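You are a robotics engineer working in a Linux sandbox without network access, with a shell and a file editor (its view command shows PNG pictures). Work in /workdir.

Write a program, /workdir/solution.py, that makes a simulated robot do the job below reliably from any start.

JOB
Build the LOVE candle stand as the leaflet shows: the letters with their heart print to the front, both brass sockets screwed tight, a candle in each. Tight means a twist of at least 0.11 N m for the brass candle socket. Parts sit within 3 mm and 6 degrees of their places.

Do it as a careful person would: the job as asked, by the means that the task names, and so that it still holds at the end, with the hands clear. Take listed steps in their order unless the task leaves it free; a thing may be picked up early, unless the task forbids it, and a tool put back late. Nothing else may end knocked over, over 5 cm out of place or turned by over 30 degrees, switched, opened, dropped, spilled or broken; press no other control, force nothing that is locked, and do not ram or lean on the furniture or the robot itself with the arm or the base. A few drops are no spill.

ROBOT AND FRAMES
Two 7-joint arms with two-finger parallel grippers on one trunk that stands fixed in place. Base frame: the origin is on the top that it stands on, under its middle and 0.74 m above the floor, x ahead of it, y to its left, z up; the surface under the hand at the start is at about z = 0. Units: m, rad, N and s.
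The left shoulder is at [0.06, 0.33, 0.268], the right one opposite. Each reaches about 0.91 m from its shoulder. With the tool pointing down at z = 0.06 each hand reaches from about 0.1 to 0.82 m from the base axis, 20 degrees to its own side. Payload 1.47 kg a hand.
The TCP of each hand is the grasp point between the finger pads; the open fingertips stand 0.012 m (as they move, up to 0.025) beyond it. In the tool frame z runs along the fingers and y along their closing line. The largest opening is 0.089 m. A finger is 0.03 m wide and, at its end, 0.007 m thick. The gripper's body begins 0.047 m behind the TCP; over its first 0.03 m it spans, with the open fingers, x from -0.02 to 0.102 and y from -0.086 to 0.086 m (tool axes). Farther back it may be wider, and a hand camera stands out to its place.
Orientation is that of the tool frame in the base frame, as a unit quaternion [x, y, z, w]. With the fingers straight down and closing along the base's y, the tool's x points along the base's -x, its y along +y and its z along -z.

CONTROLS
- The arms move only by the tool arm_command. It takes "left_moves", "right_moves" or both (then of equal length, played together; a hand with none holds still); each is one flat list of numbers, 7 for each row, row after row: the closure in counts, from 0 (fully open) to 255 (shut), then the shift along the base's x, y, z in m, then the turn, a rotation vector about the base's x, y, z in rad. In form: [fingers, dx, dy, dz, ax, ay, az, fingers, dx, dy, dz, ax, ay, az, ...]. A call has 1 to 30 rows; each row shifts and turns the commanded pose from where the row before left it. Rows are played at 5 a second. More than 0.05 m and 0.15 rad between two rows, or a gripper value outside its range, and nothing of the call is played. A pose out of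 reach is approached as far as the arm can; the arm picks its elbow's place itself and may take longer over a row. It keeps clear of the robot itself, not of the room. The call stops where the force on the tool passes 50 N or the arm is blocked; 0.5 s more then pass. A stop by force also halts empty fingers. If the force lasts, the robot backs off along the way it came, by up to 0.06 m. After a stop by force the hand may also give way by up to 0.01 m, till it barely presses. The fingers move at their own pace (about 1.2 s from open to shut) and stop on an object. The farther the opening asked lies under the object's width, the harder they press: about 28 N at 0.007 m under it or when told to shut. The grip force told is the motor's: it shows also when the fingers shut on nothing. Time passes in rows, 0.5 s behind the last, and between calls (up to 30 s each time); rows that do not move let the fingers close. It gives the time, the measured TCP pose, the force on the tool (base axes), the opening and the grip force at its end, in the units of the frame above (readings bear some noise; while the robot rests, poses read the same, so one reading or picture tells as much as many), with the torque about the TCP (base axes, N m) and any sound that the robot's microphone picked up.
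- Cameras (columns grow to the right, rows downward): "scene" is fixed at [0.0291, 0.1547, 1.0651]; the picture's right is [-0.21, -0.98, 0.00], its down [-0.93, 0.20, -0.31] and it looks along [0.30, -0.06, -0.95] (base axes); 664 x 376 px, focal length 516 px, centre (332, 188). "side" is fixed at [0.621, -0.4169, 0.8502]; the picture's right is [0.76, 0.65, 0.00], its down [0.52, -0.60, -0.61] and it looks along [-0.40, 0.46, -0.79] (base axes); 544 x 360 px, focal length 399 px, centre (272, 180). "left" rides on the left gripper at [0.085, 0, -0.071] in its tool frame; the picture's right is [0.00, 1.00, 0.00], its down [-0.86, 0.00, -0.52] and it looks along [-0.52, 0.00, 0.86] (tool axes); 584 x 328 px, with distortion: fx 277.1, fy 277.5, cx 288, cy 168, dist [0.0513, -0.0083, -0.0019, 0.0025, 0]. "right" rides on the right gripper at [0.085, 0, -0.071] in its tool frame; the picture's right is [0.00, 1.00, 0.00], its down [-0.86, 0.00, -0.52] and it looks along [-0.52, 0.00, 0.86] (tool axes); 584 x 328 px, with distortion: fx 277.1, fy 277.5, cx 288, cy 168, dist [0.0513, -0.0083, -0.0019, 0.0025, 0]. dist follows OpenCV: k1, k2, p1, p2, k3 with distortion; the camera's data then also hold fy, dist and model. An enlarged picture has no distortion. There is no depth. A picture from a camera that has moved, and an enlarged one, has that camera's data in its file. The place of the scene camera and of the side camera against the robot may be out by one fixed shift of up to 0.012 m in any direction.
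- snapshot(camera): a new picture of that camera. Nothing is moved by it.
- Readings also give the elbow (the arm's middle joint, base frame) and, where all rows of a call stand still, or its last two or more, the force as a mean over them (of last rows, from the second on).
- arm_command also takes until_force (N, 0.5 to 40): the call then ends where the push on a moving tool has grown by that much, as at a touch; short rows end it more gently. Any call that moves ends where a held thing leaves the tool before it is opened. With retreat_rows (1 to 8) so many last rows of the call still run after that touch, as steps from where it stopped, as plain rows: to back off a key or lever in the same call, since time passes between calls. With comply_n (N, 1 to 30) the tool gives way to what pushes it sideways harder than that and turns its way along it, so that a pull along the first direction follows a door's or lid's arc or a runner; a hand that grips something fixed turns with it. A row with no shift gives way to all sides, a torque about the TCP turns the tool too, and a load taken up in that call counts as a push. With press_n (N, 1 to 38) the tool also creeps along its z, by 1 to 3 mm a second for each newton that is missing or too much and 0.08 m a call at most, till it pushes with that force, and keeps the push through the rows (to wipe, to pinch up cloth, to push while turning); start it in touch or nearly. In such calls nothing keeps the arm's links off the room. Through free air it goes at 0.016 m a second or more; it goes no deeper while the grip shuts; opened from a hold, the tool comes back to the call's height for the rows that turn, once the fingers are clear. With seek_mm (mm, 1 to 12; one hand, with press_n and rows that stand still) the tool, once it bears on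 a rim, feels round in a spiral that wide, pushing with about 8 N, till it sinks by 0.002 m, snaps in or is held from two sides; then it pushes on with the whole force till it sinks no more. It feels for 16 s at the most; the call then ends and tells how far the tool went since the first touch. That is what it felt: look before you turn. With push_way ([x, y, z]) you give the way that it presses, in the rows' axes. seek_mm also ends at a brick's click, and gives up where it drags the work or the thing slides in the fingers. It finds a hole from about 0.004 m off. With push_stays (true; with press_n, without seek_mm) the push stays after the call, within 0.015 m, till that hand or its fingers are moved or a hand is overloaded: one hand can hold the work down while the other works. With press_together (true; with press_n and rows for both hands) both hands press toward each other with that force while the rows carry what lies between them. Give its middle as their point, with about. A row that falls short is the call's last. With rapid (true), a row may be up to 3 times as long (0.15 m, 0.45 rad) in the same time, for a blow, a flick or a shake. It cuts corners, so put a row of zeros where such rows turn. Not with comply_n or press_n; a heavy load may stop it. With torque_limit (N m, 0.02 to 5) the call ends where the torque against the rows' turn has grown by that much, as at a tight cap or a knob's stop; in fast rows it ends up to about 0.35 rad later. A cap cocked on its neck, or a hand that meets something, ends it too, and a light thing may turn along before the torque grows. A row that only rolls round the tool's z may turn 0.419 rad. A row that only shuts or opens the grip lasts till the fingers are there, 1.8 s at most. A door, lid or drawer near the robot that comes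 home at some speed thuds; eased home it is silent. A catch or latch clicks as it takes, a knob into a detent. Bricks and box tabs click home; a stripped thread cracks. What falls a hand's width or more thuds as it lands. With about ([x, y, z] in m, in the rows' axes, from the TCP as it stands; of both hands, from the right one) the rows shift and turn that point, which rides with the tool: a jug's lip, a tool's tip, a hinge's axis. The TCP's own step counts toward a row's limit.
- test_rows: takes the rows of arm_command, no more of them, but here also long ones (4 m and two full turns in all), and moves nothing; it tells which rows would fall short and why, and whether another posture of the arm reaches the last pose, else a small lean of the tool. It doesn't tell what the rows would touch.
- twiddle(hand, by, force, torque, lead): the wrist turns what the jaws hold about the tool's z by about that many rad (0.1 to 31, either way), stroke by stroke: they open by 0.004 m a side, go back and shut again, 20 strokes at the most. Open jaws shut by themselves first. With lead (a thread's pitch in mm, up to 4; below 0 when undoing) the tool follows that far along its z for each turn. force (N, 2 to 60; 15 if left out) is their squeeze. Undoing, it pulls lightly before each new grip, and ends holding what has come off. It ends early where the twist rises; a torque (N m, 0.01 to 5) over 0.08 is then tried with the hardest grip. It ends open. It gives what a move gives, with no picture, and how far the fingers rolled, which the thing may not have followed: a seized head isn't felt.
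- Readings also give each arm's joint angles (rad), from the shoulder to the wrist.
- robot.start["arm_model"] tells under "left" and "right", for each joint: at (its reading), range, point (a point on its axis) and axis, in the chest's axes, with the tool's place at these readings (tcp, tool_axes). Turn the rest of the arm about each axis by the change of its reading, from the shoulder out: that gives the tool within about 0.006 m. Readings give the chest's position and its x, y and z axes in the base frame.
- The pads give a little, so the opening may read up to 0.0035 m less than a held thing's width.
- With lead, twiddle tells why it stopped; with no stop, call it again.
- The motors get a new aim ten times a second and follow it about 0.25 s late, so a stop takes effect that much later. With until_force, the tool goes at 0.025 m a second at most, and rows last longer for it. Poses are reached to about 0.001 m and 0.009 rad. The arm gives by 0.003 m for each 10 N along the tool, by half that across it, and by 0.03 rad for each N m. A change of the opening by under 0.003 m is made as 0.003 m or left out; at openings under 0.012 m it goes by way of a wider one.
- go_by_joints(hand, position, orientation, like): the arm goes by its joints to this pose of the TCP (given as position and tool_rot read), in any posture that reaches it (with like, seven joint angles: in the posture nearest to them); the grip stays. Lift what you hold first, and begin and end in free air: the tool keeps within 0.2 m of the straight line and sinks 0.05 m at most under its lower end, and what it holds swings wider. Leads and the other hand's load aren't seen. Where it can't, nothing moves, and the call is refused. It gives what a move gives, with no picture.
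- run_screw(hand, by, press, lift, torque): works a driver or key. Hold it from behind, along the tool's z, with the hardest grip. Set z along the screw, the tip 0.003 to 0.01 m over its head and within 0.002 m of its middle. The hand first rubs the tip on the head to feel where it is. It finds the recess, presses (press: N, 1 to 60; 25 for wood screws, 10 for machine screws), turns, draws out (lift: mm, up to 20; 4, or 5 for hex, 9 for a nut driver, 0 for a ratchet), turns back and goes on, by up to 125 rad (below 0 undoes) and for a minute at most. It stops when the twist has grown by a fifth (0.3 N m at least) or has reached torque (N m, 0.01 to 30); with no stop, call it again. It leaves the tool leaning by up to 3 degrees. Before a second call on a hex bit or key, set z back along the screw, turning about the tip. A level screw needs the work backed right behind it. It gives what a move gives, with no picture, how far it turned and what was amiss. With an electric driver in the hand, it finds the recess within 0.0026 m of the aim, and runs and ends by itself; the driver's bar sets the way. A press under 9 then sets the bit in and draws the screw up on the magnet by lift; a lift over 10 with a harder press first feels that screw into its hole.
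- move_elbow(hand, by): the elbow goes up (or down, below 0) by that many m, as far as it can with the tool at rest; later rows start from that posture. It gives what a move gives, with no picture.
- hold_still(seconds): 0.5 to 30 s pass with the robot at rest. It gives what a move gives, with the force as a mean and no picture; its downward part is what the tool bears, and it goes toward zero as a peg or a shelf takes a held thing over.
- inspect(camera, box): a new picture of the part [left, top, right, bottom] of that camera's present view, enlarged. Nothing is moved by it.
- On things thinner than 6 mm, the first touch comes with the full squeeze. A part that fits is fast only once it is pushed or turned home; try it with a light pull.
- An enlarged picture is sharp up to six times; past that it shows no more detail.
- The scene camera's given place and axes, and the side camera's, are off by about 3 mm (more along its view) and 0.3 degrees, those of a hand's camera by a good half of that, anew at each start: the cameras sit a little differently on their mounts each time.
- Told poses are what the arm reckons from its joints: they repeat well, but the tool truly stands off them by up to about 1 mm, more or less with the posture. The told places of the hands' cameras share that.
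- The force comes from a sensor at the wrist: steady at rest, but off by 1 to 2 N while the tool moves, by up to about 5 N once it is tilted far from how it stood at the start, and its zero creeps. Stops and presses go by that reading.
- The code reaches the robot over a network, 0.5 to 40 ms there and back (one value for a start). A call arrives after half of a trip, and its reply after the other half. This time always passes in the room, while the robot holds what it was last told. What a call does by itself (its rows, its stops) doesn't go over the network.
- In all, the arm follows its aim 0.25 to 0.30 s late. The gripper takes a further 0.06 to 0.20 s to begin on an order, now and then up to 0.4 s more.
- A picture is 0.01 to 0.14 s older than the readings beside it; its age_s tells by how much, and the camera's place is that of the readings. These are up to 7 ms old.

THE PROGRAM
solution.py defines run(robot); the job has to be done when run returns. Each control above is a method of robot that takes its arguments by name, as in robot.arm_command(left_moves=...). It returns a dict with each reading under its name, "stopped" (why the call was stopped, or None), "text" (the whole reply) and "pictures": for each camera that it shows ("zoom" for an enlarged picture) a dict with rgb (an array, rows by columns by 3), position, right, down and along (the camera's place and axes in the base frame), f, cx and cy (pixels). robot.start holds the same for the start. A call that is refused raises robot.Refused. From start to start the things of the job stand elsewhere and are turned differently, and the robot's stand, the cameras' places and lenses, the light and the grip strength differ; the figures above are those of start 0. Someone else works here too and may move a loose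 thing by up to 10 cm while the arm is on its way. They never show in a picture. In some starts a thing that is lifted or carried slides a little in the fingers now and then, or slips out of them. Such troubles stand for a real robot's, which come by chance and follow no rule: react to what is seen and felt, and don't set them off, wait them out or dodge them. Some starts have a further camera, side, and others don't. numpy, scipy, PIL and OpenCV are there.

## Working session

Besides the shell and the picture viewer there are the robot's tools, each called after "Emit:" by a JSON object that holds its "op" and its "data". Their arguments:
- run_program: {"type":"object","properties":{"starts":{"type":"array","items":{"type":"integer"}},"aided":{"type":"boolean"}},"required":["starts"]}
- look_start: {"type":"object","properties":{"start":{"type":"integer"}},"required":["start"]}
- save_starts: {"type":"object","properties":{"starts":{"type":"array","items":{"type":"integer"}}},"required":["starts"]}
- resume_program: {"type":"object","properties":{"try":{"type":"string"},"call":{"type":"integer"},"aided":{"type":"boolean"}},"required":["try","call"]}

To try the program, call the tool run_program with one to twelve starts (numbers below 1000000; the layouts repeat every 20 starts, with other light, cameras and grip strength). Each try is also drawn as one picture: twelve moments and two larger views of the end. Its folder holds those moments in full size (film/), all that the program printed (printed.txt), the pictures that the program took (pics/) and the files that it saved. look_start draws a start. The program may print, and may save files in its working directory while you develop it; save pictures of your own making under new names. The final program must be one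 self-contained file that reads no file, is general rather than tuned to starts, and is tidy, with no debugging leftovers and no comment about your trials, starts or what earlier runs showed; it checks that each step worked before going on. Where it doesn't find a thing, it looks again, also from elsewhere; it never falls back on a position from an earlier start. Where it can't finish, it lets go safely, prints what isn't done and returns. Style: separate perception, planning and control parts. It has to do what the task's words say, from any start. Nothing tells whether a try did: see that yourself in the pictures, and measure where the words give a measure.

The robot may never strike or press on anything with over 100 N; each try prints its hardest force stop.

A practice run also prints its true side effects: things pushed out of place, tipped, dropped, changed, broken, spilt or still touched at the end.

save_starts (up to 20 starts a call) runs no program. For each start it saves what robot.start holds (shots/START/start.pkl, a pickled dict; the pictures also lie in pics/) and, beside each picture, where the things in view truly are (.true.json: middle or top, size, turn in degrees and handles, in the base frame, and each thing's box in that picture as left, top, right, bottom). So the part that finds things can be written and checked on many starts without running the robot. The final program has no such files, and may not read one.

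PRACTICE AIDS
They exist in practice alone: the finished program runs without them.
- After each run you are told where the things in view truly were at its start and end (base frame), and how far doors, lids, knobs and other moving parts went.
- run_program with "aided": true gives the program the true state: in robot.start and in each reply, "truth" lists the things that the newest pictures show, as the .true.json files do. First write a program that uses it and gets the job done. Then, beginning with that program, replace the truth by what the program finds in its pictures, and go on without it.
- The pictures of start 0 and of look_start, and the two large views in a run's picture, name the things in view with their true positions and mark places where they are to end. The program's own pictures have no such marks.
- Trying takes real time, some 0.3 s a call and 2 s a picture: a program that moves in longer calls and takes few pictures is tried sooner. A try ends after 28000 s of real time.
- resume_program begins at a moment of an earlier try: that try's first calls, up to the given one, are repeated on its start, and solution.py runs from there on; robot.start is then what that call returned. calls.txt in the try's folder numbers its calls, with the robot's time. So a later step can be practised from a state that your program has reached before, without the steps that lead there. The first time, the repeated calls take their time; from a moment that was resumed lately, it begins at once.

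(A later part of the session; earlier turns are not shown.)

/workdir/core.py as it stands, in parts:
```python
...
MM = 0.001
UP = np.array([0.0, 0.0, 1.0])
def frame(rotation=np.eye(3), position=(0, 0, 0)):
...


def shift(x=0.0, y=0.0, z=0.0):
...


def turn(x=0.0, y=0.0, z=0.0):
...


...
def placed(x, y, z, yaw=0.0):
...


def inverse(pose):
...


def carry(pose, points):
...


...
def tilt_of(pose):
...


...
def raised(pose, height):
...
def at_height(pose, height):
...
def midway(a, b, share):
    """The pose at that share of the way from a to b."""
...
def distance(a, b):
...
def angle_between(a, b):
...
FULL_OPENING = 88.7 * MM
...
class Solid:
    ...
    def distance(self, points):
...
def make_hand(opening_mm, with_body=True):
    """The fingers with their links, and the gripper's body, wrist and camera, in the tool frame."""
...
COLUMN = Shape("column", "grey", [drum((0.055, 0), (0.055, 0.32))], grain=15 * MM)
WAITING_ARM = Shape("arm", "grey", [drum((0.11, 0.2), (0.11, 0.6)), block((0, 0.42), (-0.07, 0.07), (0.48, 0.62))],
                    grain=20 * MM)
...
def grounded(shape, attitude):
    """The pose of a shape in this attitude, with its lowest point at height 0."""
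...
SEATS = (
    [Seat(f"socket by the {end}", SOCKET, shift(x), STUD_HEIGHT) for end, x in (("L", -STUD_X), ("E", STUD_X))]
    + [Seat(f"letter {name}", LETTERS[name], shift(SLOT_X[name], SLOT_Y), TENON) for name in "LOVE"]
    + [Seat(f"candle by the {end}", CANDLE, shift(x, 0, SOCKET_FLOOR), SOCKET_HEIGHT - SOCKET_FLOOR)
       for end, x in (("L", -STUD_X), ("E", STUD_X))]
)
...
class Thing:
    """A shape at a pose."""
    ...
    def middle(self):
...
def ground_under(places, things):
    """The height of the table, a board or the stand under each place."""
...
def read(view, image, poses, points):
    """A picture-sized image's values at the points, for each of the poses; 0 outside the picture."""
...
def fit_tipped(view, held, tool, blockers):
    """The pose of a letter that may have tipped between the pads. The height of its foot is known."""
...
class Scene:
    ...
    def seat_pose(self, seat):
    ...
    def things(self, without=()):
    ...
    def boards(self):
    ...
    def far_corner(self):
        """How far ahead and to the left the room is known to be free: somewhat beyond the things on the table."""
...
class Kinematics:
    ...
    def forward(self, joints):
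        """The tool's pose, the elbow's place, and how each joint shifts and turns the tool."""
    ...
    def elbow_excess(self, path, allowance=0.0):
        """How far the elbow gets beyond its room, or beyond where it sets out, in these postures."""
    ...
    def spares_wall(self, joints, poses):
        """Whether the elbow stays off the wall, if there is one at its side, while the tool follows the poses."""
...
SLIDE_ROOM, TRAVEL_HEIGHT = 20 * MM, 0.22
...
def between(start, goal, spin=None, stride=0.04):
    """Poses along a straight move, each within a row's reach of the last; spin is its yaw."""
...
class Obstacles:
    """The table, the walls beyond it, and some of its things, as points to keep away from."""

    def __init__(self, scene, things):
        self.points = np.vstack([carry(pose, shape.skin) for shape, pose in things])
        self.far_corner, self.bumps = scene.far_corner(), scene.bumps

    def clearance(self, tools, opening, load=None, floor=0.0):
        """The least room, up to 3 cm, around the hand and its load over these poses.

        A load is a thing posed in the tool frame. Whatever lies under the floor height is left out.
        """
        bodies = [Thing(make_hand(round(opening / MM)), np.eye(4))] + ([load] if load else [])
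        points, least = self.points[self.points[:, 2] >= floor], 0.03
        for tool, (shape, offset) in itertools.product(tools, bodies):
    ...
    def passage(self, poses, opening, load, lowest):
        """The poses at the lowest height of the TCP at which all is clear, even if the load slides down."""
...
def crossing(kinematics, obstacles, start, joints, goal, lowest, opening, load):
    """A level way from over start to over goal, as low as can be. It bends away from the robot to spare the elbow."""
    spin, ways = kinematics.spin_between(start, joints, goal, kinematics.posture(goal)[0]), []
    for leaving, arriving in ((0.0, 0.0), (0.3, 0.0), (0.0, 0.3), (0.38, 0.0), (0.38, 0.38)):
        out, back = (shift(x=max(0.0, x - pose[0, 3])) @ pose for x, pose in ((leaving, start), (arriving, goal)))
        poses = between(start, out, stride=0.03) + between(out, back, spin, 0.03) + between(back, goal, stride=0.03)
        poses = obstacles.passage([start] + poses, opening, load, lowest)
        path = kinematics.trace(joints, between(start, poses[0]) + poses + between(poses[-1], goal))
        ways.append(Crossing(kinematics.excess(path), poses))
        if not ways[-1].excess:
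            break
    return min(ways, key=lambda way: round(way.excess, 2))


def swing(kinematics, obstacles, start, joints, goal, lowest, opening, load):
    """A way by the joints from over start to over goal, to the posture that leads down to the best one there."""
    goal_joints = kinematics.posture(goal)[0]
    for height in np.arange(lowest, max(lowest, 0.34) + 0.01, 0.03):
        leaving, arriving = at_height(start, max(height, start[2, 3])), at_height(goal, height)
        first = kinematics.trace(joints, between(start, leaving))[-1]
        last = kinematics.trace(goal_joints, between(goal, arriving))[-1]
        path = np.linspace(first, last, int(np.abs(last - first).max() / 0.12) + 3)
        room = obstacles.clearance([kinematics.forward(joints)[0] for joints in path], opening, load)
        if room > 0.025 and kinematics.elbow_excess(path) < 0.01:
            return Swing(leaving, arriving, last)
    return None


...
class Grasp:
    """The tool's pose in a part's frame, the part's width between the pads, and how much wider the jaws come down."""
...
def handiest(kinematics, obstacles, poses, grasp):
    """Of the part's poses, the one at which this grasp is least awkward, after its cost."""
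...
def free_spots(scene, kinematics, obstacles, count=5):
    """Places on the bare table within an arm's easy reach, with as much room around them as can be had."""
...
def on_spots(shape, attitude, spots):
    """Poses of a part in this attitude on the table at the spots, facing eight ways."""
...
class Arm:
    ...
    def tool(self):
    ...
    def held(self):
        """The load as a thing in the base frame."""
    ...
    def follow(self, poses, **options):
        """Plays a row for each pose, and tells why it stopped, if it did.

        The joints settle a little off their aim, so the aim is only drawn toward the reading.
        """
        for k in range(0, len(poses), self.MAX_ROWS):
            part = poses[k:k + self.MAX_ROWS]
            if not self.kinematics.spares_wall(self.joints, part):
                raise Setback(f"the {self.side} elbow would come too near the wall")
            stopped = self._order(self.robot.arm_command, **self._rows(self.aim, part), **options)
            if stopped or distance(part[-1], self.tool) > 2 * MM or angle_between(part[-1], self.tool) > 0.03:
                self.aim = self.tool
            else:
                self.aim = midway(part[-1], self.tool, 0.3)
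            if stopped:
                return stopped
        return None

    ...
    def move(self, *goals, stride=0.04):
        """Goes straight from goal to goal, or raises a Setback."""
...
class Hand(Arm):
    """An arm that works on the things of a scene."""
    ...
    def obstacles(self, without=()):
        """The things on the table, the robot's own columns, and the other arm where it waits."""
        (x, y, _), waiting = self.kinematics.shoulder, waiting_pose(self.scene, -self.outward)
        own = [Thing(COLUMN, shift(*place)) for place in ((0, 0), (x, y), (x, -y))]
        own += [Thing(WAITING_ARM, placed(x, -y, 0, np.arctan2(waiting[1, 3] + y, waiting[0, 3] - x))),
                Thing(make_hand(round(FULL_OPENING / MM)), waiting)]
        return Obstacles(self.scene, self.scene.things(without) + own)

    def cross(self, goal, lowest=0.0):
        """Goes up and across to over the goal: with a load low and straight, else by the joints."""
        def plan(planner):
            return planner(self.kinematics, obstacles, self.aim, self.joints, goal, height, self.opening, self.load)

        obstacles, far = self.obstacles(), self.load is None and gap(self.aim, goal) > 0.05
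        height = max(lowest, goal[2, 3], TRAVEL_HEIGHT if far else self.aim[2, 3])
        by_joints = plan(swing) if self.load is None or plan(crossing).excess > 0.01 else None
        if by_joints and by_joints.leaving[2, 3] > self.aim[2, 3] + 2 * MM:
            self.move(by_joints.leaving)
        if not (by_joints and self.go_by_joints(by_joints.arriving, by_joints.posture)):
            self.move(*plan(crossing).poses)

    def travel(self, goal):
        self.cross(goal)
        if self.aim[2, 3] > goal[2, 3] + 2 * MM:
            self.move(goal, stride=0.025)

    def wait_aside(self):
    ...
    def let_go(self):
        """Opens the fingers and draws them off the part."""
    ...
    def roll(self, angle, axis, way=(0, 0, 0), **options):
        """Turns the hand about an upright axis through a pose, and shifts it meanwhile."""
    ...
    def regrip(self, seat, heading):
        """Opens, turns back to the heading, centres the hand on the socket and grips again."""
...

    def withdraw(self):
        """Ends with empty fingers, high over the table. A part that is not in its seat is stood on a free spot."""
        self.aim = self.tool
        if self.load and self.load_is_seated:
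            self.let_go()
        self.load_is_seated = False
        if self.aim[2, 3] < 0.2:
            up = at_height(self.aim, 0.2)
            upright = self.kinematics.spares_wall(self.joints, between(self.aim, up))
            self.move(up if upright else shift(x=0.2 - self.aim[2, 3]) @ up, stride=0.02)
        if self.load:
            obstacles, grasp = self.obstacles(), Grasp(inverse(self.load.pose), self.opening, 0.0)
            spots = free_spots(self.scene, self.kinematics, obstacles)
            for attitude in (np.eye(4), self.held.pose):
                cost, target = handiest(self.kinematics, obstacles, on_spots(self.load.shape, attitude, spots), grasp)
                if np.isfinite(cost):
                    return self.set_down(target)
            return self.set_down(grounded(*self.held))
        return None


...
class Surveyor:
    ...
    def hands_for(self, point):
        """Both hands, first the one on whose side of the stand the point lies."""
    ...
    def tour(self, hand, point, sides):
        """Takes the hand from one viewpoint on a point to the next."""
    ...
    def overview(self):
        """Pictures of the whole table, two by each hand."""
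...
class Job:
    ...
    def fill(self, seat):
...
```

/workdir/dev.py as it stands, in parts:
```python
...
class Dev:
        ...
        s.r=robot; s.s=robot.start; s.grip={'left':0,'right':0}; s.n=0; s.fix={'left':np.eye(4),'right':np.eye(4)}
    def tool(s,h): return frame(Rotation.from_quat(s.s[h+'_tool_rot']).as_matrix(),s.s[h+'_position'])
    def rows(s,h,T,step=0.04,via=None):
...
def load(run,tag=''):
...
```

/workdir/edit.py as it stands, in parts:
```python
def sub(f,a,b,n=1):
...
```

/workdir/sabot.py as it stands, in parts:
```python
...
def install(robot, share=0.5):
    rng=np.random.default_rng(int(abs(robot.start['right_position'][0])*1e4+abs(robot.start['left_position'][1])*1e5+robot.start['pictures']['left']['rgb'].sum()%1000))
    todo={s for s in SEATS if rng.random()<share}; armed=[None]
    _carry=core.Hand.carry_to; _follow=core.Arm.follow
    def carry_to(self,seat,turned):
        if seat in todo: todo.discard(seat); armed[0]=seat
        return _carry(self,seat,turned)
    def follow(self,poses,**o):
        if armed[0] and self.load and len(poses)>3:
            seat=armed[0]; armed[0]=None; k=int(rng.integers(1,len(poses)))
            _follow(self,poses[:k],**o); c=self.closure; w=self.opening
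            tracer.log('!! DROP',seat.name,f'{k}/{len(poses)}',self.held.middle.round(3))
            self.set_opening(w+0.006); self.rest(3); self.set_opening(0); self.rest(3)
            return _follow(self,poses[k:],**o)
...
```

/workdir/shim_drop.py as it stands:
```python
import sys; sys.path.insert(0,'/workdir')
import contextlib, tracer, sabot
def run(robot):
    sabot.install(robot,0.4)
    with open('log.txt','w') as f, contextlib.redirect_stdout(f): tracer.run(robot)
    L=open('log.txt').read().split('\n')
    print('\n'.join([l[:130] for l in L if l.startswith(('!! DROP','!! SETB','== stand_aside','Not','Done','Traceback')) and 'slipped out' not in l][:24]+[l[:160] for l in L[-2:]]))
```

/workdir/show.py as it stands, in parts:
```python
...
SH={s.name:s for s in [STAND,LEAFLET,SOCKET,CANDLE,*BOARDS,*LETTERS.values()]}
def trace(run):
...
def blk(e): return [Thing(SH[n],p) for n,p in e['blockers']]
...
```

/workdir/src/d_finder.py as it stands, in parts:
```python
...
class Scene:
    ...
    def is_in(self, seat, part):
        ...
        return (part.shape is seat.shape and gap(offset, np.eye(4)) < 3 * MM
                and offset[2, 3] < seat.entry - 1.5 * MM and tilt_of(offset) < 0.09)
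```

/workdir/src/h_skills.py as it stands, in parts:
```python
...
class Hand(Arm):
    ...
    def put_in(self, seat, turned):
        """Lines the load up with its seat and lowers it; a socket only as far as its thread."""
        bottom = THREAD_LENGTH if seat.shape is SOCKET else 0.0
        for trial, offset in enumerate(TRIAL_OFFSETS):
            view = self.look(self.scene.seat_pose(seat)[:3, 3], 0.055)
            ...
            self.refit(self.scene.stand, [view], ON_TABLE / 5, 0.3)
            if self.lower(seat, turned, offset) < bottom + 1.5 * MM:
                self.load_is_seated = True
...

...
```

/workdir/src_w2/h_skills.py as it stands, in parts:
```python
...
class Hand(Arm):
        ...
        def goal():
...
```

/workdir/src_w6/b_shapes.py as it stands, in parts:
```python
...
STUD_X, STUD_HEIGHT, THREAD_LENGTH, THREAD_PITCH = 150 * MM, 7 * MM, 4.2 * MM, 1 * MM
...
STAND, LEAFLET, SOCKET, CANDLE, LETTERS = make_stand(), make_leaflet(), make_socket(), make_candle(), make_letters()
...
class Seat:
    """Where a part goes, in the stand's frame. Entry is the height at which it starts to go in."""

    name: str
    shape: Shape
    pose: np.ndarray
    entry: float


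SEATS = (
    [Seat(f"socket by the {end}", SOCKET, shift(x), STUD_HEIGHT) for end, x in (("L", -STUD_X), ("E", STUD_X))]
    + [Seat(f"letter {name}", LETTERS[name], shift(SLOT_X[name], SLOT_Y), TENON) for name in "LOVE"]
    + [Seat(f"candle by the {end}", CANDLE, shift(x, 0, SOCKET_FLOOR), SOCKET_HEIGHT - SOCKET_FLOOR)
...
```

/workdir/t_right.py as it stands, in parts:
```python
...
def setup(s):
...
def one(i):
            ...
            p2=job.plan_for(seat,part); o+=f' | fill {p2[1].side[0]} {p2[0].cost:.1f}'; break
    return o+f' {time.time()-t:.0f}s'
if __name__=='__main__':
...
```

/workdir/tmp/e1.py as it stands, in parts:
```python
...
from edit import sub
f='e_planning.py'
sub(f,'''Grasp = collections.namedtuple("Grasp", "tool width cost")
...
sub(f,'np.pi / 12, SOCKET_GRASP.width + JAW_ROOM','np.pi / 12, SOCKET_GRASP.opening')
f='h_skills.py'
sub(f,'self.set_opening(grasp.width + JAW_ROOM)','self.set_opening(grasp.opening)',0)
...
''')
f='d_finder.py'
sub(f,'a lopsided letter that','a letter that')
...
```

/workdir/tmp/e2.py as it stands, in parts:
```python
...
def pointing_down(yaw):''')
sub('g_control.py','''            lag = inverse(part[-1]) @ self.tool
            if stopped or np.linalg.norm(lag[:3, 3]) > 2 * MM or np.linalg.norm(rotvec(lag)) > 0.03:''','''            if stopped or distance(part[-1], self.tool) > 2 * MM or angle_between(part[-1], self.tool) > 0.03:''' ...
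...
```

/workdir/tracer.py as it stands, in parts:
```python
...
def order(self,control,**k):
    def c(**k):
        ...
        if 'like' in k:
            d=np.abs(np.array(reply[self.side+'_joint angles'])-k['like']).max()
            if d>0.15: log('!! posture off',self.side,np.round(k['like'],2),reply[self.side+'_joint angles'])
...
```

```bash
cd /workdir && cat > t_tip.py <<'E'
from show import *
import re,sys
from multiprocessing import Pool
def one(f):
    run=f.split('/')[-2]; out=[]
    try: V,L=trace(run)
    except Exception: return out
    lines=open(f).read().split('\n'); last=None
    for i,l in enumerate(lines[:-1]):
        m=re.match(r'    true in hand letter (\w) +\[([^\]]*)\] est \[([^\]]*)\].*tilt\': (\d+)',l); n=re.match(r'   fit#(\d+) ([LOVE]) ',lines[i+1])
        if not(m and n) or not lines[i-1].startswith((' carry_to',' gauge')): continue
        e=L[int(n.group(1))]; true=np.array(m.group(2).split(),float)*MM; tool=e['pivot']
        if tool is None: continue
        v=V[e['views'][0]]; held=Thing(SH[e['shape']],e['guess'])
        if np.linalg.norm(tool[:3,3]-held.middle)<1e-6: continue
        err=carry(tool,true)-held.middle; held.pose=raised(held.pose,err[2])
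        s=fit_tipped(v,held,tool,blk(e)); err2=carry(inverse(tool),s.middle)-true
        out.append(f"{run} {e['shape']} slide {np.linalg.norm(err)*1e3:4.1f} lean {np.pi-tilt_of(tool):.2f} tilt true {m.group(4)} fit {np.degrees(tilt_of(s.pose)):4.1f} s {getattr(s,'support',0):.2f} err {(err2*1e3).round(1)}")
    return out
if __name__=='__main__':
    np.set_printoptions(precision=1,suppress=True)
    with Pool(2) as p:
        for o in p.imap(one,sorted(glob.glob('/workdir/runs/02[2-9]*/log.txt')+glob.glob('/workdir/runs/03*/log.txt'))):
            for l in o: print(l,flush=True)
E
OMP_NUM_THREADS=1 timeout 560 python t_tip.py > tmp/tip.txt; wc -l tmp/tip.txt; for c in L O V E; do grep " $c slide" tmp/tip.txt | awk '{d=$11-$9; if (d<0) d=-d; n++; if (d>1.6||$4>4) print} END {print n, "in all"}' | cut -c5-110; done
```

```text
40 tmp/tip.txt
start146 L slide 20.1 lean 0.01 tilt true 11 fit  9.9 s 0.92 err [-0.4  0.9 -0.9]
start146 L slide  1.9 lean 0.01 tilt true 11 fit  8.4 s 0.89 err [ 0.5  0.8 -0.7]
start146 L slide  5.7 lean 0.24 tilt true 2 fit  1.9 s 0.94 err [-0.8 -1.5 -0.5]
n all
start129 O slide 14.3 lean 0.50 tilt true 5 fit  8.2 s 0.94 err [ 2.  -0.3 -1.2]
start129 O slide  3.2 lean 0.50 tilt true 10 fit  7.8 s 0.78 err [ 0.  -0.2 -2.1]
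start129 O slide  3.4 lean 0.50 tilt true 10 fit  8.0 s 0.81 err [-0.2  0.2 -2.2]
start129 O slide  2.6 lean 0.49 tilt true 10 fit  7.2 s 0.81 err [ 0.5 -0.1 -1.6]
start129 O slide  3.0 lean 0.49 tilt true 10 fit  7.6 s 0.89 err [ 0.5  0.5 -1.9]
start155 O slide  6.2 lean 0.00 tilt true 2 fit  5.2 s 0.89 err [-1.5  0.2 -0.6]
start129 O slide 21.4 lean 0.00 tilt true 2 fit  1.3 s 0.93 err [-0.3 -0.5  0.1]
n all
start155 V slide 21.3 lean 0.01 tilt true 1 fit  0.2 s 0.92 err [-0.8 -0.7 -0.4]
 all
 all
```

```bash
cd /workdir && python - <<'E'
import glob,re,collections,numpy as np
Z=collections.defaultdict(list)
for f in sorted(glob.glob('runs/02[0-9]*/log.txt')+glob.glob('runs/03*/log.txt')):
    L=open(f).read().split('\n')
    for i,l in enumerate(L):
        if l.startswith(' check_seat'):
            m=re.match(r'   fit#\d+ (\w+) s([\d.]+) \(\S+ \S+ (\S+) y\S+ t([\d.]+)',L[i-1])
            if m: Z['check',m.group(1)].append([float(x) for x in m.groups()[1:]])
        if l.startswith('== review_seats') and any(x.startswith('Done') for x in L[i:i+8]):
            for k in L[i-16:i]:
                m=re.match(r'   fit#\d+ ([LOVE]|candle) s([\d.]+) \(\S+ \S+ (\S+) y\S+ t([\d.]+)',k)
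                if m: Z['review',m.group(1)].append([float(x) for x in m.groups()[1:]])
for k in sorted(Z):
    a=np.array(Z[k]); print(k,len(a),'support',a[:,0].min(),np.median(a[:,0]),'z',a[:,1].min(),np.median(a[:,1]),a[:,1].max(),'tilt',a[:,2].max())
E
```

```text
('check', 'E') 10 support 0.85 0.95 z 25.9 26.25 27.0 tilt 0.8
('check', 'L') 12 support 0.87 0.95 z 25.9 26.2 26.8 tilt 0.7
('check', 'O') 11 support 0.86 0.92 z 26.0 26.6 27.3 tilt 1.1
('check', 'V') 10 support 0.78 0.89 z 25.9 26.35 26.8 tilt 0.7
('check', 'candle') 16 support 0.65 0.81 z 34.6 39.5 40.0 tilt 2.6
('review', 'E') 8 support 0.9 0.95 z 26.1 26.3 27.1 tilt 0.3
('review', 'L') 8 support 0.68 0.855 z 26.3 26.75 27.6 tilt 0.7
('review', 'O') 8 support 0.73 0.81 z 26.1 26.55 27.2 tilt 1.2
('review', 'V') 8 support 0.73 0.8 z 26.2 26.700000000000003 27.8 tilt 0.8
('review', 'candle') 16 support 0.76 0.87 z 38.8 39.2 39.5 tilt 0.8
```

```bash
cd /workdir && python - <<'E'
from edit import sub
f='b_shapes.py'
sub(f,'''    """Where a part goes, in the stand's frame. Entry is the height at which it starts to go in."""
''','''    """Where a part goes, in the stand's frame.

    Entry is the height over that pose at which it starts to go in. Under the height of its play it counts as in:
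    for a socket that is on its thread.
    """
''')
sub(f,'''    entry: float

''','''    entry: float
    play: float = 2.5 * MM

''')
sub(f,'''    [Seat(f"socket by the {end}", SOCKET, shift(x), STUD_HEIGHT) for end, x in (("L", -STUD_X), ("E", STUD_X))]
''','''    [Seat(f"socket by the {end}", SOCKET, shift(x), STUD_HEIGHT, THREAD_LENGTH + 1.5 * MM)
     for end, x in (("L", -STUD_X), ("E", STUD_X))]
''')
sub('d_finder.py','offset[2, 3] < seat.entry - 1.5 * MM','offset[2, 3] < seat.play')
f='h_skills.py'
sub(f,'''        bottom = THREAD_LENGTH if seat.shape is SOCKET else 0.0
''','')
sub(f,'< bottom + 1.5 * MM:','< max(seat.play, seat.entry - 5 * MM):')
E
sh build.sh; cp shim_drop.py solution.py
```

```text
(no output)
```

Emit:
{"op": "run_program", "data": {"starts": [201,207,212,218], "aided": true}}

```text
start 201: the program ran to its end; ended at 803 s after 510 calls; force stops 0; side effects: none; picture: runs/034_start201/film.png
truly, at the start (base frame, m): letter stand middle [0.326, -0.026, 0.017], turned -78.0 degrees; block letter l middle [0.339, 0.243, 0.045], turned -111.0 degrees; block letter o middle [0.237, 0.282, 0.045], turned -111.0 degrees; block letter v middle [0.376, 0.336, 0.045], turned -111.0 degrees; block letter e middle [0.274, 0.376, 0.045], turned -111.0 degrees; battery taper candle middle [0.345, -0.265, 0.063], turned -90.0 degrees; battery taper candle middle [0.345, -0.355, 0.063], turned -90.0 degrees; brass candle socket middle [0.25, -0.265, 0.032], turned -90.0 degrees; brass candle socket middle [0.25, -0.355, 0.032], turned -90.0 degrees; leaflet middle [0.556, -0.033, 0.133], turned -92.0 degrees; letter board middle [0.306, 0.309, 0.008], turned -111.0 degrees; candle board middle [0.295, -0.31,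 0.008], turned -90.0 degrees
truly, at the end (base frame, m): letter stand middle [0.327, -0.023, 0.017], turned -79.0 degrees; block letter l middle [0.318, 0.063, 0.057], turned -78.0 degrees; block letter o middle [0.237, 0.282, 0.045], turned -112.0 degrees; block letter v middle [0.376, 0.336, 0.045], turned -111.0 degrees; block letter e middle [0.274, 0.376, 0.045], turned -111.0 degrees; battery taper candle middle [0.345, -0.265, 0.063], turned -90.0 degrees; battery taper candle middle [0.345, -0.355, 0.063], turned -90.0 degrees; brass candle socket middle [0.298, 0.124, 0.044], turned -139.0 degrees; brass candle socket middle [0.357, -0.17, 0.044], turned -139.0 degrees; letter board middle [0.307, 0.309, 0.008], turned -111.0 degrees
!! SETBACK in feel_down the right hand did not get there: out of reach
!! DROP socket by the L 1/7 [ 0.252 -0.264  0.093]
!! DROP socket by the E 2/4 [ 0.251 -0.354  0.12 ]
!! DROP letter O 2/16 [0.236 0.281 0.135]
!! SETBACK in survey the right hand did not get there: out of reach
!! SETBACK in survey the right hand did not get there: out of reach
!! SETBACK in survey the right hand did not get there: out of reach
!! SETBACK in survey the right hand did not get there: out of reach
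Not done: letter O, letter V, letter E, candle by the L, candle by the E
max left elbow over room 0.000 t 802.8

start 207: the program ran to its end; ended at 1178 s after 832 calls; force stops 0; side effects: none; picture: runs/034_start207/film.png
truly, at the start (base frame, m): letter stand middle [0.309, 0.068, 0.017], turned -51.0 degrees; block letter l middle [0.425, 0.388, 0.045], turned -68.0 degrees; block letter o middle [0.323, 0.347, 0.045], turned -68.0 degrees; block letter v middle [0.388, 0.481, 0.045], turned -68.0 degrees; block letter e middle [0.286, 0.44, 0.045], turned -68.0 degrees; battery taper candle middle [0.439, -0.17, 0.063], turned -98.0 degrees; battery taper candle middle [0.426, -0.259, 0.063], turned -98.0 degrees; brass candle socket middle [0.345, -0.156, 0.032], turned -98.0 degrees; brass candle socket middle [0.332, -0.245, 0.032], turned -98.0 degrees; leaflet middle [0.605, 0.097, 0.133], turned -88.0 degrees; candle board middle [0.383, -0.207, 0.008], turned -98.0 degrees; letter board middle [0.355, 0.414, 0.008], turned -68.0 degrees
truly, at the end (base frame, m): letter stand middle [0.311, 0.067, 0.017], turned -51.0 degrees; block letter l middle [0.262, 0.14, 0.057], turned -50.0 degrees; block letter o middle [0.3, 0.095, 0.057], turned -50.0 degrees; block letter v middle [0.336, 0.05, 0.057], turned -51.0 degrees; block letter e middle [0.373, 0.005, 0.057], turned -51.0 degrees; battery taper candle middle [0.407, -0.048, 0.099], turned -67.0 degrees; battery taper candle middle [0.216, 0.183, 0.099], turned -127.0 degrees; brass candle socket middle [0.216, 0.183, 0.044], turned -136.0 degrees; brass candle socket middle [0.407, -0.048, 0.044], turned 108.0 degrees; letter board middle [0.355, 0.414,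 0.008], turned -68.0 degrees; candle board middle [0.383, -0.207, 0.008], turned -98.0 degrees
!! DROP socket by the E 7/11 [ 0.385 -0.105  0.091]
== stand_aside t445 
!! DROP letter L 3/17 [0.425 0.388 0.153]
!! DROP letter V 9/21 [0.37  0.338 0.188]
!! DROP candle by the L 13/21 [0.304 0.042 0.206]
Done.
max left elbow over room 0.001 t 1177.5

start 212: the program ran to its end; ended at 979 s after 681 calls; force stops 0; side effects: none; picture: runs/034_start212/film.png
truly, at the start (base frame, m): letter stand middle [0.322, 0.044, 0.017], turned 81.0 degrees; block letter l middle [0.421, 0.317, 0.045], turned -78.0 degrees; block letter o middle [0.313, 0.294, 0.045], turned -78.0 degrees; block letter v middle [0.4, 0.415, 0.045], turned -78.0 degrees; block letter e middle [0.292, 0.392, 0.045], turned -78.0 degrees; battery taper candle middle [0.42, -0.256, 0.063], turned -106.0 degrees; battery taper candle middle [0.395, -0.342, 0.063], turned -106.0 degrees; brass candle socket middle [0.328, -0.23, 0.032], turned -106.0 degrees; brass candle socket middle [0.303, -0.316, 0.032], turned -106.0 degrees; leaflet middle [0.622, 0.078, 0.133], turned -90.0 degrees; letter board middle [0.356, 0.355, 0.008], turned -78.0 degrees; candle board middle [0.359, -0.285, 0.008], turned -106.0 degrees
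truly, at the end (base frame, m): letter stand middle [0.323, 0.043, 0.017], turned 81.0 degrees; block letter l middle [0.301, -0.042, 0.057], turned 81.0 degrees; block letter o middle [0.311, 0.016, 0.057], turned 81.0 degrees; block letter v middle [0.32, 0.072, 0.057], turned 81.0 degrees; block letter e middle [0.329, 0.13, 0.057], turned 81.0 degrees; battery taper candle middle [0.348, 0.191, 0.099], turned 162.0 degrees; battery taper candle middle [0.299, -0.105, 0.099], turned -21.0 degrees; brass candle socket middle [0.299, -0.105, 0.044], turned -85.0 degrees; brass candle socket middle [0.348, 0.191, 0.044], turned -106.0 degrees; candle board middle [0.359, -0.285, 0.008], turned -106.0 degrees; letter board middle [0.357, 0.355, 0.008], turned -78.0 degrees
!! DROP socket by the E 1/48 [ 0.303 -0.318  0.089]
!! DROP letter V 7/31 [0.389 0.362 0.144]
!! DROP candle by the L 15/16 [ 0.3   -0.106  0.16 ]
!! DROP candle by the E 19/22 [0.352 0.16  0.205]
Done.
max left elbow over room 0.001 t 979.1

start 218: the program ran to its end; ended at 1420 s after 767 calls; force stops 0; side effects: love e is still touched; picture: runs/034_start218/film.png
truly, at the start (base frame, m): letter stand middle [0.284, 0.014, 0.017], turned -95.0 degrees; block letter l middle [0.35, 0.26, 0.045], turned -90.0 degrees; block letter o middle [0.24, 0.259, 0.045], turned -90.0 degrees; block letter v middle [0.35, 0.36, 0.045], turned -90.0 degrees; block letter e middle [0.24, 0.36, 0.045], turned -90.0 degrees; battery taper candle middle [0.379, -0.293, 0.063], turned -119.0 degrees; battery taper candle middle [0.335, -0.372, 0.063], turned -119.0 degrees; brass candle socket middle [0.285, -0.261, 0.032], turned -22.0 degrees; brass candle socket middle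 [0.264, -0.336, 0.032], turned 30.0 degrees; leaflet middle [0.56, 0.016, 0.133], turned -92.0 degrees; letter board middle [0.295, 0.31, 0.008], turned -90.0 degrees; candle board middle [0.314, -0.308, 0.008], turned -119.0 degrees
truly, at the end (base frame, m): letter stand middle [0.285, 0.016, 0.017], turned -95.0 degrees; block letter l middle [0.301, 0.102, 0.057], turned -95.0 degrees; block letter o middle [0.296, 0.043, 0.057], turned -95.0 degrees; block letter v middle [0.29, -0.014, 0.057], turned -95.0 degrees; block letter e middle [0.413, 0.416, 0.286], turned 0.0 degrees; battery taper candle middle [0.379, -0.293, 0.063], turned -119.0 degrees; battery taper candle middle [0.335, -0.372, 0.063], turned -119.0 degrees; brass candle socket middle [0.298, 0.165, 0.044], turned -94.0 degrees; brass candle socket middle [0.272, -0.134, 0.044], turned -3.0 degrees; candle board middle [0.314, -0.308, 0.008], turned -119.0 degrees; letter board middle [0.295, 0.31, 0.008], turned -90.0 degrees
!! DROP socket by the L 24/38 [0.294 0.012 0.091]
!! DROP letter L 10/12 [0.301 0.102 0.154]
== stand_aside t693 
!! DROP letter O 5/14 [0.246 0.232 0.184]
== stand_aside t974 
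== stand_aside t1069 
!! DROP letter V 13/19 [0.308 0.103 0.189]
== stand_aside t1274 
!! SETBACK in carry_to the left elbow would come too near the wall
!! SETBACK in set_down the left elbow would come too near the wall
!! SETBACK in set_down the left elbow would come too near the wall
!! SETBACK in set_down the left elbow would come too near the wall
!! SETBACK in set_down the left elbow would come too near the wall
Not done: letter E, candle by the L, candle by the E
max left elbow over room 0.003 t 1420.0
```

```bash
cd /workdir; grep -n "SETBACK" runs/034_start201/log.txt | cut -c1-100; n=$(grep -n "SETBACK in feel_down the right" runs/034_start201/log.txt | head -1 | cut -d: -f1); sed -n "$((n-14)),$((n+4))p" runs/034_start201/log.txt | cut -c1-260; echo ......; n=$(grep -n "SETBACK in survey" runs/034_start201/log.txt | head -1 | cut -d: -f1); sed -n "$((n-14)),$((n+12))p" runs/034_start201/log.txt | cut -c1-260
```

```text
49:!! SETBACK in feel_down the right hand did not get there: out of reach
101:!! SETBACK in carry_to the socket has slipped out of the fingers
212:!! SETBACK in carry_to the socket has slipped out of the fingers
344:!! SETBACK in carry_to the O has slipped out of the fingers
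357:!! SETBACK in survey the right hand did not get there: out of reach
364:!! SETBACK in survey the right hand did not get there: out of reach
371:!! SETBACK in survey the right hand did not get there: out of reach
378:!! SETBACK in survey the right hand did not get there: out of reach
 go_by_joints t76 l tool(420.5 374.3 300.1 h-180) w88.8 ey0.32 j4 2.22  True
 go_by_joints t78 r tool(354.5 -350.5 233.8 h145) w88.8 ey-0.34 j4 2.58  True
 go_by_joints t81 r tool(345.6 -259.1 234.1 h-135) w88.8 ey-0.35 j4 2.58  True
   search#8 socket 0s s0.64(250.9 -264.8 15.0 y-4.4 t0.0) s0.63(250.9 -264.8 15.0 y-4.6 t0.0) s0.62(251.0 -354.9 15.0 y-16.4 t0.0)
   search#9 candle 2s s0.87(345.5 -354.5 3.0 y1.9 t0.0) s0.80(345.3 -264.6 3.0 y-10.1 t0.0) s0.61(345.6 -354.5 15.0 y-2.1 t0.0)
   fit#10 socket s0.73 (250.9 -264.4 15.0 y-4.4 t0.0) d [-0.   0.4  0. ] [ 0.  0. -0.]
   fit#11 socket s0.52 (251.2 -354.3 15.0 y-16.4 t0.0) d [0.2 0.7 0. ] [ 0.  0. -0.]
== examine t81 
== survey t81 
 go_by_joints t101 r tool(251.0 -264.7 310.0 h25) w50.0 ey-0.16 j4 2.50  True
   fit#12 socket s0.90 (250.4 -264.8 15.0 y25.6 t0.0) d [-0.6 -0.5  0. ] [0. 0. 0.]
!! elbow repicked right [-0.63 -1.2   0.47  2.5   0.45  1.78  2.35] pred [-0.44 -1.22  1.    3.05  0.97  1.27  2.33] got [-0.02 -0.91  0.51  3.11  0.5   0.93  2.69] [-0.16 -0.18  0.4 ] [-0.14 -0.3   0.48]
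   fit#13 socket s0.93 (250.5 -265.0 15.0 y25.6 t0.0) d [ 0.1 -0.2  0. ] [0. 0. 0.]
    | right hand out of reach, approached as far as the arm can: row 10 (row 10: the arm would meet the robot's body; short by 0.004 m and 0.0 rad)
!! SETBACK in feel_down the right hand did not get there: out of reach
Setback: the right hand did not get there: out of reach.
 withdraw t108 l tool(420.1 374.3 300.1 h-180) w88.8 ey0.32 j4 2.22  
 withdraw t111 r tool(250.3 -265.1 200.9 h26) w50.0 ey-0.31 j4 2.87  
 go_by_joints t119 r tool(420.3 -425.6 300.0 h-180) w88.8 ey-0.29 j4 2.19  True
......
    | heard: thud
!! SETBACK in carry_to the O has slipped out of the fingers
Setback: the O has slipped out of the fingers.
 withdraw t784 l tool(420.2 377.8 299.7 h-180) w28.0 ey0.32 j4 2.22  
 withdraw t785 r tool(236.9 281.0 200.3 h-111) w0.0 ey-0.15 j4 1.26  
!! swing none -1.0 [0.24 0.28 0.2 ] [ 0.74  0.78  0.88  1.26 -0.59  1.36  0.38] -> [ 0.42 -0.42  0.3 ] [-0.52 -0.37  0.22  2.2   0.08  1.31 -0.33]
    | right hand out of reach, approached as far as the arm can: row 4 (row 4: the arm would meet the other arm; short by 0.018 m and 0.0 rad)
!! elbow repicked right [ 0.74  0.78  0.88  1.26 -0.59  1.36  0.38] pred [-0.46 -0.37  0.17  2.11  0.06  1.4  -0.31] got [ 0.89  0.78  0.88  0.86 -0.58  1.69  0.31] [ 0.01 -0.3   0.56] [ 0.17 -0.12  0.45]
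Setback: row 1 steps farther than a row can; nothing moved.
 withdraw t791 l tool(420.2 377.7 299.6 h-180) w88.8 ey0.32 j4 2.22  
 withdraw t791 r tool(236.4 281.4 312.3 h-111) w88.8 ey-0.13 j4 0.85  
!! swing none -1.0 [0.24 0.28 0.31] [ 0.89  0.78  0.88  0.86 -0.58  1.69  0.31] -> [ 0.42 -0.42  0.3 ] [-0.52 -0.37  0.22  2.2   0.08  1.31 -0.33]
    | right hand out of reach, approached as far as the arm can: row 1 (row 1: the arm would meet the other arm; short by 0.018 m and 0.0 rad)
!! elbow repicked right [ 0.89  0.78  0.88  0.86 -0.58  1.69  0.31] pred [-0.47 -0.37  0.18  2.11  0.07  1.4  -0.31] got [ 0.89  0.78  0.88  0.86 -0.58  1.69  0.31] [ 0.01 -0.3   0.56] [ 0.17 -0.12  0.45]
!! SETBACK in survey the right hand did not get there: out of reach
Setback: the right hand did not get there: out of reach.
 withdraw t793 l tool(420.2 377.7 299.6 h-180) w88.8 ey0.32 j4 2.22  
 withdraw t793 r tool(236.2 281.4 312.2 h-111) w88.8 ey-0.13 j4 0.86  
!! swing none -1.0 [0.24 0.28 0.31] [ 0.89  0.78  0.88  0.86 -0.58  1.69  0.31] -> [ 0.42 -0.42  0.3 ] [-0.52 -0.37  0.22  2.2   0.08  1.31 -0.33]
    | right hand out of reach, approached as far as the arm can: row 1 (row 1: the arm would meet the other arm; short by 0.018 m and 0.0 rad)
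!! elbow repicked right [ 0.89  0.78  0.88  0.86 -0.58  1.69  0.31] pred [-0.47 -0.37  0.18  2.11  0.07  1.4  -0.31] got [ 0.89  0.78  0.88  0.86 -0.58  1.69  0.31] [ 0.01 -0.3   0.56] [ 0.17 -0.12  0.45]
!! SETBACK in survey the right hand did not get there: out of reach
Setback: the right hand did not get there: out of reach.
 withdraw t796 l tool(420.2 377.7 299.6 h-180) w88.8 ey0.32 j4 2.22  
 withdraw t796 r tool(236.3 281.4 312.2 h-111) w88.8 ey-0.13 j4 0.86  
!! swing none -1.0 [0.24 0.28 0.31] [ 0.89  0.78  0.88  0.86 -0.58  1.69  0.31] -> [ 0.42 -0.42  0.3 ] [-0.52 -0.37  0.22  2.2   0.08  1.31 -0.33]
    | right hand out of reach, approached as far as the arm can: row 1 (row 1: the arm would meet the other arm; short by 0.018 m and 0.0 rad)
```

```bash
cd /workdir && n=$(grep -n "SETBACK in carry_to the left elbow" runs/034_start218/log.txt | head -1 | cut -d: -f1); sed -n "$((n-16)),$((n+22))p" runs/034_start218/log.txt | cut -c1-240
```

```text
 let_go t1338 r tool(290.6 -15.0 139.4 h-95) w28.3 ey-0.34 j4 2.46  
   fit#212 V s0.93 (290.6 -14.5 26.8 y-94.9 t0.1) d [-0.1 -0.3 -0.2] [-0.  -0.1  0.1]
 check_seat t1338 r tool(290.6 -15.0 139.4 h-95) w28.3 ey-0.34 j4 2.46  
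== fill t1338 letter V
 go_by_joints t1358 r tool(420.4 -385.0 300.4 h-180) w28.3 ey-0.34 j4 2.21  True
!! swing none 1.0 [0.42 0.42 0.3 ] [ 0.05 -0.38 -0.24  2.2  -0.09  1.31 -0.15] -> [0.24 0.36 0.06] [-0.87 -0.48  0.3   3.03  0.67  1.   -2.65]
   fit#213 E s0.92 (239.6 361.3 15.0 y-89.2 t0.0) d [ 0.  -0.4  0. ] [ 0.   0.  -0.9]
   fit#214 E s0.85 (239.5 361.2 15.0 y-89.1 t0.0) d [-0.1 -0.1  0. ] [0. 0. 0.]
 feel_down t1373 l tool(239.6 360.7 60.6 h91) w31.9 ey0.43 j4 3.04  False
   fit#215 E s0.82 (239.7 361.1 15.0 y-89.1 t0.0) d [ 0.2 -0.1  0. ] [0. 0. 0.]
   fit#216 E s0.82 (239.7 361.1 15.0 y-89.1 t0.0) d [ 0.2 -0.1  0. ] [0. 0. 0.]
    true in hand letter e [-7.7 -0.4 13.7] est [-7.5  0.1 12.9] {'size': [0.048, 0.012, 0.083], 'tilt': 0}
   fit#217 E s0.94 (239.3 361.2 15.3 y-89.0 t0.1) d [0.  0.2 0. ] [-0.1  0.  -0.1]
 take t1376 l tool(239.6 360.9 60.7 h91) w12.0 ey0.43 j4 3.04 load(239.3 361.2 15.3 y-89.0 t0.1) 
 lift t1377 l tool(240.2 361.4 85.9 h91) w12.0 ey0.43 j4 3.02 load(240.0 361.7 40.5 y-88.9 t0.2) 
!! swing none 1.0 [0.24 0.36 0.09] [ 0.21 -1.   -1.13  3.02 -0.48  1.07 -1.76] -> [ 0.29 -0.07  0.07] [ 1.76  0.18 -0.7   2.47  1.34  0.39 -1.8 ]
!! SETBACK in carry_to the left elbow would come too near the wall
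Setback: the left elbow would come too near the wall.
!! swing none 1.0 [0.24 0.36 0.2 ] [ 0.23 -1.21 -0.79  2.82 -0.23  1.44 -1.62] -> [0.4  0.01 0.06] [ 0.71  0.21 -0.01  2.41  1.15  0.42 -1.92]
!! SETBACK in set_down the left elbow would come too near the wall
Setback: the left elbow would come too near the wall.
!! swing none 1.0 [0.24 0.36 0.2 ] [ 0.23 -1.21 -0.79  2.82 -0.23  1.44 -1.62] -> [0.4  0.01 0.06] [ 0.71  0.21 -0.01  2.41  1.15  0.42 -1.92]
!! SETBACK in set_down the left elbow would come too near the wall
Setback: the left elbow would come too near the wall.
!! swing none 1.0 [0.24 0.36 0.2 ] [ 0.23 -1.21 -0.79  2.82 -0.23  1.44 -1.62] -> [0.4  0.01 0.06] [ 0.71  0.21 -0.01  2.41  1.15  0.42 -1.92]
!! SETBACK in set_down the left elbow would come too near the wall
Setback: the left elbow would come too near the wall.
!! swing none 1.0 [0.24 0.36 0.2 ] [ 0.23 -1.21 -0.79  2.82 -0.23  1.44 -1.62] -> [0.4  0.01 0.06] [ 0.71  0.21 -0.01  2.41  1.15  0.42 -1.92]
!! SETBACK in set_down the left elbow would come too near the wall
Setback: the left elbow would come too near the wall.
 withdraw t1385 r tool(420.6 -384.5 300.3 h-180) w28.3 ey-0.34 j4 2.21  
Not done: letter E, candle by the L, candle by the E
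max left elbow over room 0.003 t 1420.0
```

```bash
cd /workdir && cp -r src src_w7a && python - <<'E'
from edit import sub
f='e_planning.py'
sub(f,'''    """The table, the walls beyond it, and some of its things, as points to keep away from."""

    def __init__(self, scene, things):
        self.points = np.vstack([carry(pose, shape.skin) for shape, pose in things])
        self.far_corner, self.bumps = scene.far_corner(), scene.bumps
''','''    """The table, the walls beyond it, its things and the other arm, as points to keep away from.

    The essential ones leave the other arm to the robot's own care, and take the walls a little less cautiously.
    """

    def __init__(self, scene, things, other_arm=()):
        self.points = np.vstack([carry(pose, shape.skin) for shape, pose in things + list(other_arm)])
        self.far_corner, self.bumps = scene.far_corner() + (0 if other_arm else (0.01, 0.03)), scene.bumps
        self.essential = Obstacles(scene, things) if other_arm else self
''')
sub(f,'poses = obstacles.passage([start] + poses','poses = obstacles.essential.passage([start] + poses')
sub(f,'''    for height in np.arange(lowest, max(lowest, 0.34) + 0.01, 0.03):
        leaving, arriving = at_height(start, max(height, start[2, 3])), at_height(goal, height)
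''','''    heights = np.arange(lowest, max(lowest, 0.29) + 0.01, 0.03)
    for (around, allowance), height in itertools.product(((obstacles, 0.0), (obstacles.essential, 0.02)), heights):
        leaving, arriving = (at_height(pose, max(height, pose[2, 3])) for pose in (start, goal))
''')
sub(f,'''        room = obstacles.clearance([kinematics.forward(joints)[0] for joints in path], opening, load)
        if room > 0.025 and kinematics.elbow_excess(path) < 0.01:
''','''        room = around.clearance([kinematics.forward(joints)[0] for joints in path], opening, load)
        if room > 0.025 and kinematics.elbow_excess(path, allowance) < 0.01:
''')
f='h_skills.py'
sub(f,'''        own = [Thing(COLUMN, shift(*place)) for place in ((0, 0), (x, y), (x, -y))]
        own += [Thing(WAITING_ARM, placed(x, -y, 0, np.arctan2(waiting[1, 3] + y, waiting[0, 3] - x))),
                Thing(make_hand(round(FULL_OPENING / MM)), waiting)]
        return Obstacles(self.scene, self.scene.things(without) + own)
''','''        columns = [Thing(COLUMN, shift(*place)) for place in ((0, 0), (x, y), (x, -y))]
        other_arm = [Thing(WAITING_ARM, placed(x, -y, 0, np.arctan2(waiting[1, 3] + y, waiting[0, 3] - x))),
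                     Thing(make_hand(round(FULL_OPENING / MM)), waiting)]
        return Obstacles(self.scene, self.scene.things(without) + columns, other_arm)
''')
sub(f,'''        height = max(lowest, goal[2, 3], TRAVEL_HEIGHT if far else self.aim[2, 3])
''','''        height = TRAVEL_HEIGHT if far else max(lowest, goal[2, 3], self.aim[2, 3])
''')
sub(f,'''        if self.aim[2, 3] > goal[2, 3] + 2 * MM:
''','''        if distance(self.aim, goal) > 2 * MM:
''')
s=open('src/'+f).read()
a=s.index('    def withdraw')
s=s[:a]+'''    def park_load(self):
        """Stands or lays the load on a free spot; if it gets to none, sets it down right where it is."""
        obstacles, grasp = self.obstacles(), Grasp(inverse(self.load.pose), self.opening, 0.0)
        spots = free_spots(self.scene, self.kinematics, obstacles)
        for attitude in (np.eye(4), self.held.pose):
            cost, target = handiest(self.kinematics, obstacles, on_spots(self.load.shape, attitude, spots), grasp)
            try:
                if np.isfinite(cost):
                    return self.set_down(target)
            except Setback:
                if self.load is None:
                    raise
        return self.set_down(grounded(*self.held))

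    def withdraw(self):
        """Ends with empty fingers, well over the table. Gives the part that it had to park, if any."""
        self.aim = self.tool
        if self.load and self.load_is_seated:
            self.let_go()
        self.load_is_seated = False
        if self.aim[2, 3] < 0.2:
            up = at_height(self.aim, 0.2)
            upright = self.kinematics.spares_wall(self.joints, between(self.aim, up))
            self.move(up if upright else shift(x=0.2 - self.aim[2, 3]) @ up, stride=0.02)
        return self.park_load() if self.load else None


'''
open('src/'+f,'w').write(s)
sub('g_control.py','''            if stopped or distance(part[-1], self.tool) > 2 * MM or angle_between(part[-1], self.tool) > 0.03:
                self.aim = self.tool
            else:
                self.aim = midway(part[-1], self.tool, 0.3)
            if stopped:
                return stopped
''','''            if stopped or distance(part[-1], self.tool) > 2 * MM or angle_between(part[-1], self.tool) > 0.03:
                self.aim = self.tool
            else:
                self.aim = midway(part[-1], self.tool, 0.3)
            if stopped or distance(part[-1], self.tool) > 10 * MM:
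                return stopped
''')
E
sh build.sh
cat > t_fake.py <<'E'
"""kinematics-only rehearsal of the job"""
from t_right import *
import core, traceback
np.set_printoptions(precision=2,suppress=True,linewidth=200)
class Fake:
    Refused=KeyError
    def __init__(s,job): s.job=job; s.H={h.side:h for h in job.hands}; s.notes=[]; s.room=(1,''); s.elbow=0; s.tag=''; s.skip=[]
    def put(s,side,q):
        h=s.H[side]; K=h.kinematics; T,e,_=K.forward(q); s.elbow=max(s.elbow,K.by_wall*(e[1]-K.elbow_room))
        return {side+'_position':T[:3,3],side+'_tool_rot':Rotation.from_matrix(T[:3,:3]).as_quat(),side+'_joint angles':q,side+'_elbow':e,'stopped':None}
    def arm_command(s,left_moves=None,right_moves=None,**o):
        side='left' if left_moves else 'right'; h=s.H[side]; rows=np.reshape(left_moves or right_moves,(-1,7)); T=h.aim; P=[]
        for r in rows:
            if np.linalg.norm(r[1:4])>0.05 or np.linalg.norm(r[4:])>0.42: raise KeyError('long row')
            T=frame((turn(*r[4:])@T)[:3,:3],T[:3,3]+r[1:4]); P.append(T)
        path=h.kinematics.trace(h.joints,P); K=h.kinematics
        for q in path: r=s.put(side,q)
        if K.by_wall and np.minimum(path-K.low,K.high-path).min()<0.02 and len(rows)>1: s.notes.append(f'limit:{s.tag}')
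        if not h.load: r[side+'_width']=FULL_OPENING*(1-rows[-1,0]/255)
        return r
    def go_by_joints(s,hand,position,orientation,like):
        h=s.H[hand]; T=frame(Rotation.from_quat(orientation).as_matrix(),position)
        return s.put(hand,h.kinematics.trace(np.array(like),[T,T])[-1])
def patch(F):
    H=core.Hand; no=lambda *a,**k:None
    H.look=H.refit=H.refit_load=H.check_seat=H.follow_stand=no
    def grip(self,part,grasp):
        self.closure=255; self.readings[self.side+'_width']=grasp.width; self.load,self.load_width=Thing(part.shape,inverse(self.tool)@part.pose),grasp.width
    def lower(self,seat,turned,offset): self.move(self.scene.seat_pose(seat)@turned@inverse(self.load.pose)); return 0
    def screw(self,seat,heading,arc):
        self.roll(-(arc-0.3),self.held.pose); self.regrip(seat,heading); self.roll(-np.random.rand()*(arc-.3),self.held.pose); self.let_go()
    H.grip,H.lower,H.screw=grip,lower,screw
    def swing_(*a):
        r=SW(*a)
        if r is None: F.notes.append(f'noswing{"L" if a[-1] else ""}:{"lr"[int(a[0].outward<0)]}:{F.tag}')
        return r
    core.swing=swing_
SW=core.swing
def play(i):
    rng=np.random.default_rng(i); job=setup(i%20); sc=job.scene; F=Fake(job); patch(F); t=time.time(); o=f'{i} '
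    for h in job.hands: h.robot=F; h.readings.update(F.put(h.side,h.joints)); h.aim=h.tool
    d=shift(*rng.normal(size=2)*0.003)
    for th in sc.things(): th.pose=d@th.pose
    sc.stand.pose=sc.stand.pose@placed(*rng.normal(size=2)*0.004,0,rng.normal()*0.01)
    moved=None
    if i//20%2:
        for _ in range(200):
            th=([sc.stand]*2+[p for p in sc.loose if p.shape is SOCKET])[rng.integers(4)]; a=rng.random()*6.28; r=rng.uniform(.03,.1)
            new=Thing(th.shape,shift(r*np.cos(a),r*np.sin(a))@th.pose@turn(z=rng.normal()*0.2))
            if th.shape is SOCKET: new.pose[2,3]=ground_under(new.middle[None],sc.boards())[0]
            P=carry(new.pose,new.shape.skin); P=P[P[:,2]>new.bottom+0.002]
            if P[:,0].min()>0.13 and all(min(so.distance(carry(inverse(p),P)).min() for so in sh.solids)>1e-3 for sh,p in sc.things([th])): th.pose=new.pose; o+=f'[{th.shape.name} {th.middle[:2]}] '; break
    S=job.surveyor
    def sweep(shape,place):
        for _ in itertools.islice(S.tour(S.hands_for(place)[0],place,(-.7,.7,0,1.6,-1.6)),2): pass
        sc.loose.append(Thing(shape,grounded(shape,LAST[0]))); F.notes.append('aside:'+shape.name)
    LAST=[None]; sd=SD
    def set_down(self,target): LAST[0]=target; return sd(self,raised(target,0.025))
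    core.Hand.set_down=set_down; S.sweep=sweep
    try:
        F.tag='survey'; S.overview()
        for b in sc.boards():
            n=len(list(itertools.islice(S.tour(S.hands_for(b.middle)[0],b.middle+0.04*UP,(-.7,.7,0,1.6,-1.6)),3)))
            if n<3: F.notes.append(f'views{n}')
        for seat in SEATS:
            F.tag=seat.name.replace('letter ','').replace(' by the ',''); job.fill(seat); o+=''.join(h.side[0] for h in job.hands if job.attempts[seat,h])
            if rng.random()<0.25:
                F.tag+='+look'
                for h in job.hands: h.withdraw()
                S.overview()
        F.tag='end'; job.finish=None
        for h in job.hands: h.withdraw()
        for h in job.hands: h.wait_aside()
    except (Setback,KeyError) as e: o+=f' !!! {F.tag}: {e} @'+'>'.join(f.name for f in traceback.extract_tb(e.__traceback__)[1:])
    return o+f' elbow{F.elbow*1e3:.0f} '+' '.join(dict.fromkeys(F.notes))+f' {time.time()-t:.0f}s'
SD=core.Hand.set_down
if __name__=='__main__':
    with Pool(2) as p:
        for o in p.imap(play,range(int(sys.argv[1]),int(sys.argv[2]))): print(o,flush=True)
E
(OMP_NUM_THREADS=1 timeout 3000 python t_fake.py 0 40 > tmp/f1.txt 2>&1 &); sleep 240; cat tmp/f1.txt
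```

```text
0 rrllllrr elbow0  46s
1 rrlrllrr elbow0 noswing:r:socketL noswing:r:V noswing:r:V+look noswing:r:candleL noswingL:r:candleL 67s
2 rrlrlrrr elbow11 noswing:r:candleL 44s
3 rrllllrr elbow0 noswing:r:socketE 57s
4 rrlrllrr elbow0  50s
5 rrllllrr elbow0  30s
6 rrllllrr elbow0  35s
7 rrllllrr elbow0  35s
8 rrlrllrr elbow0  49s
```

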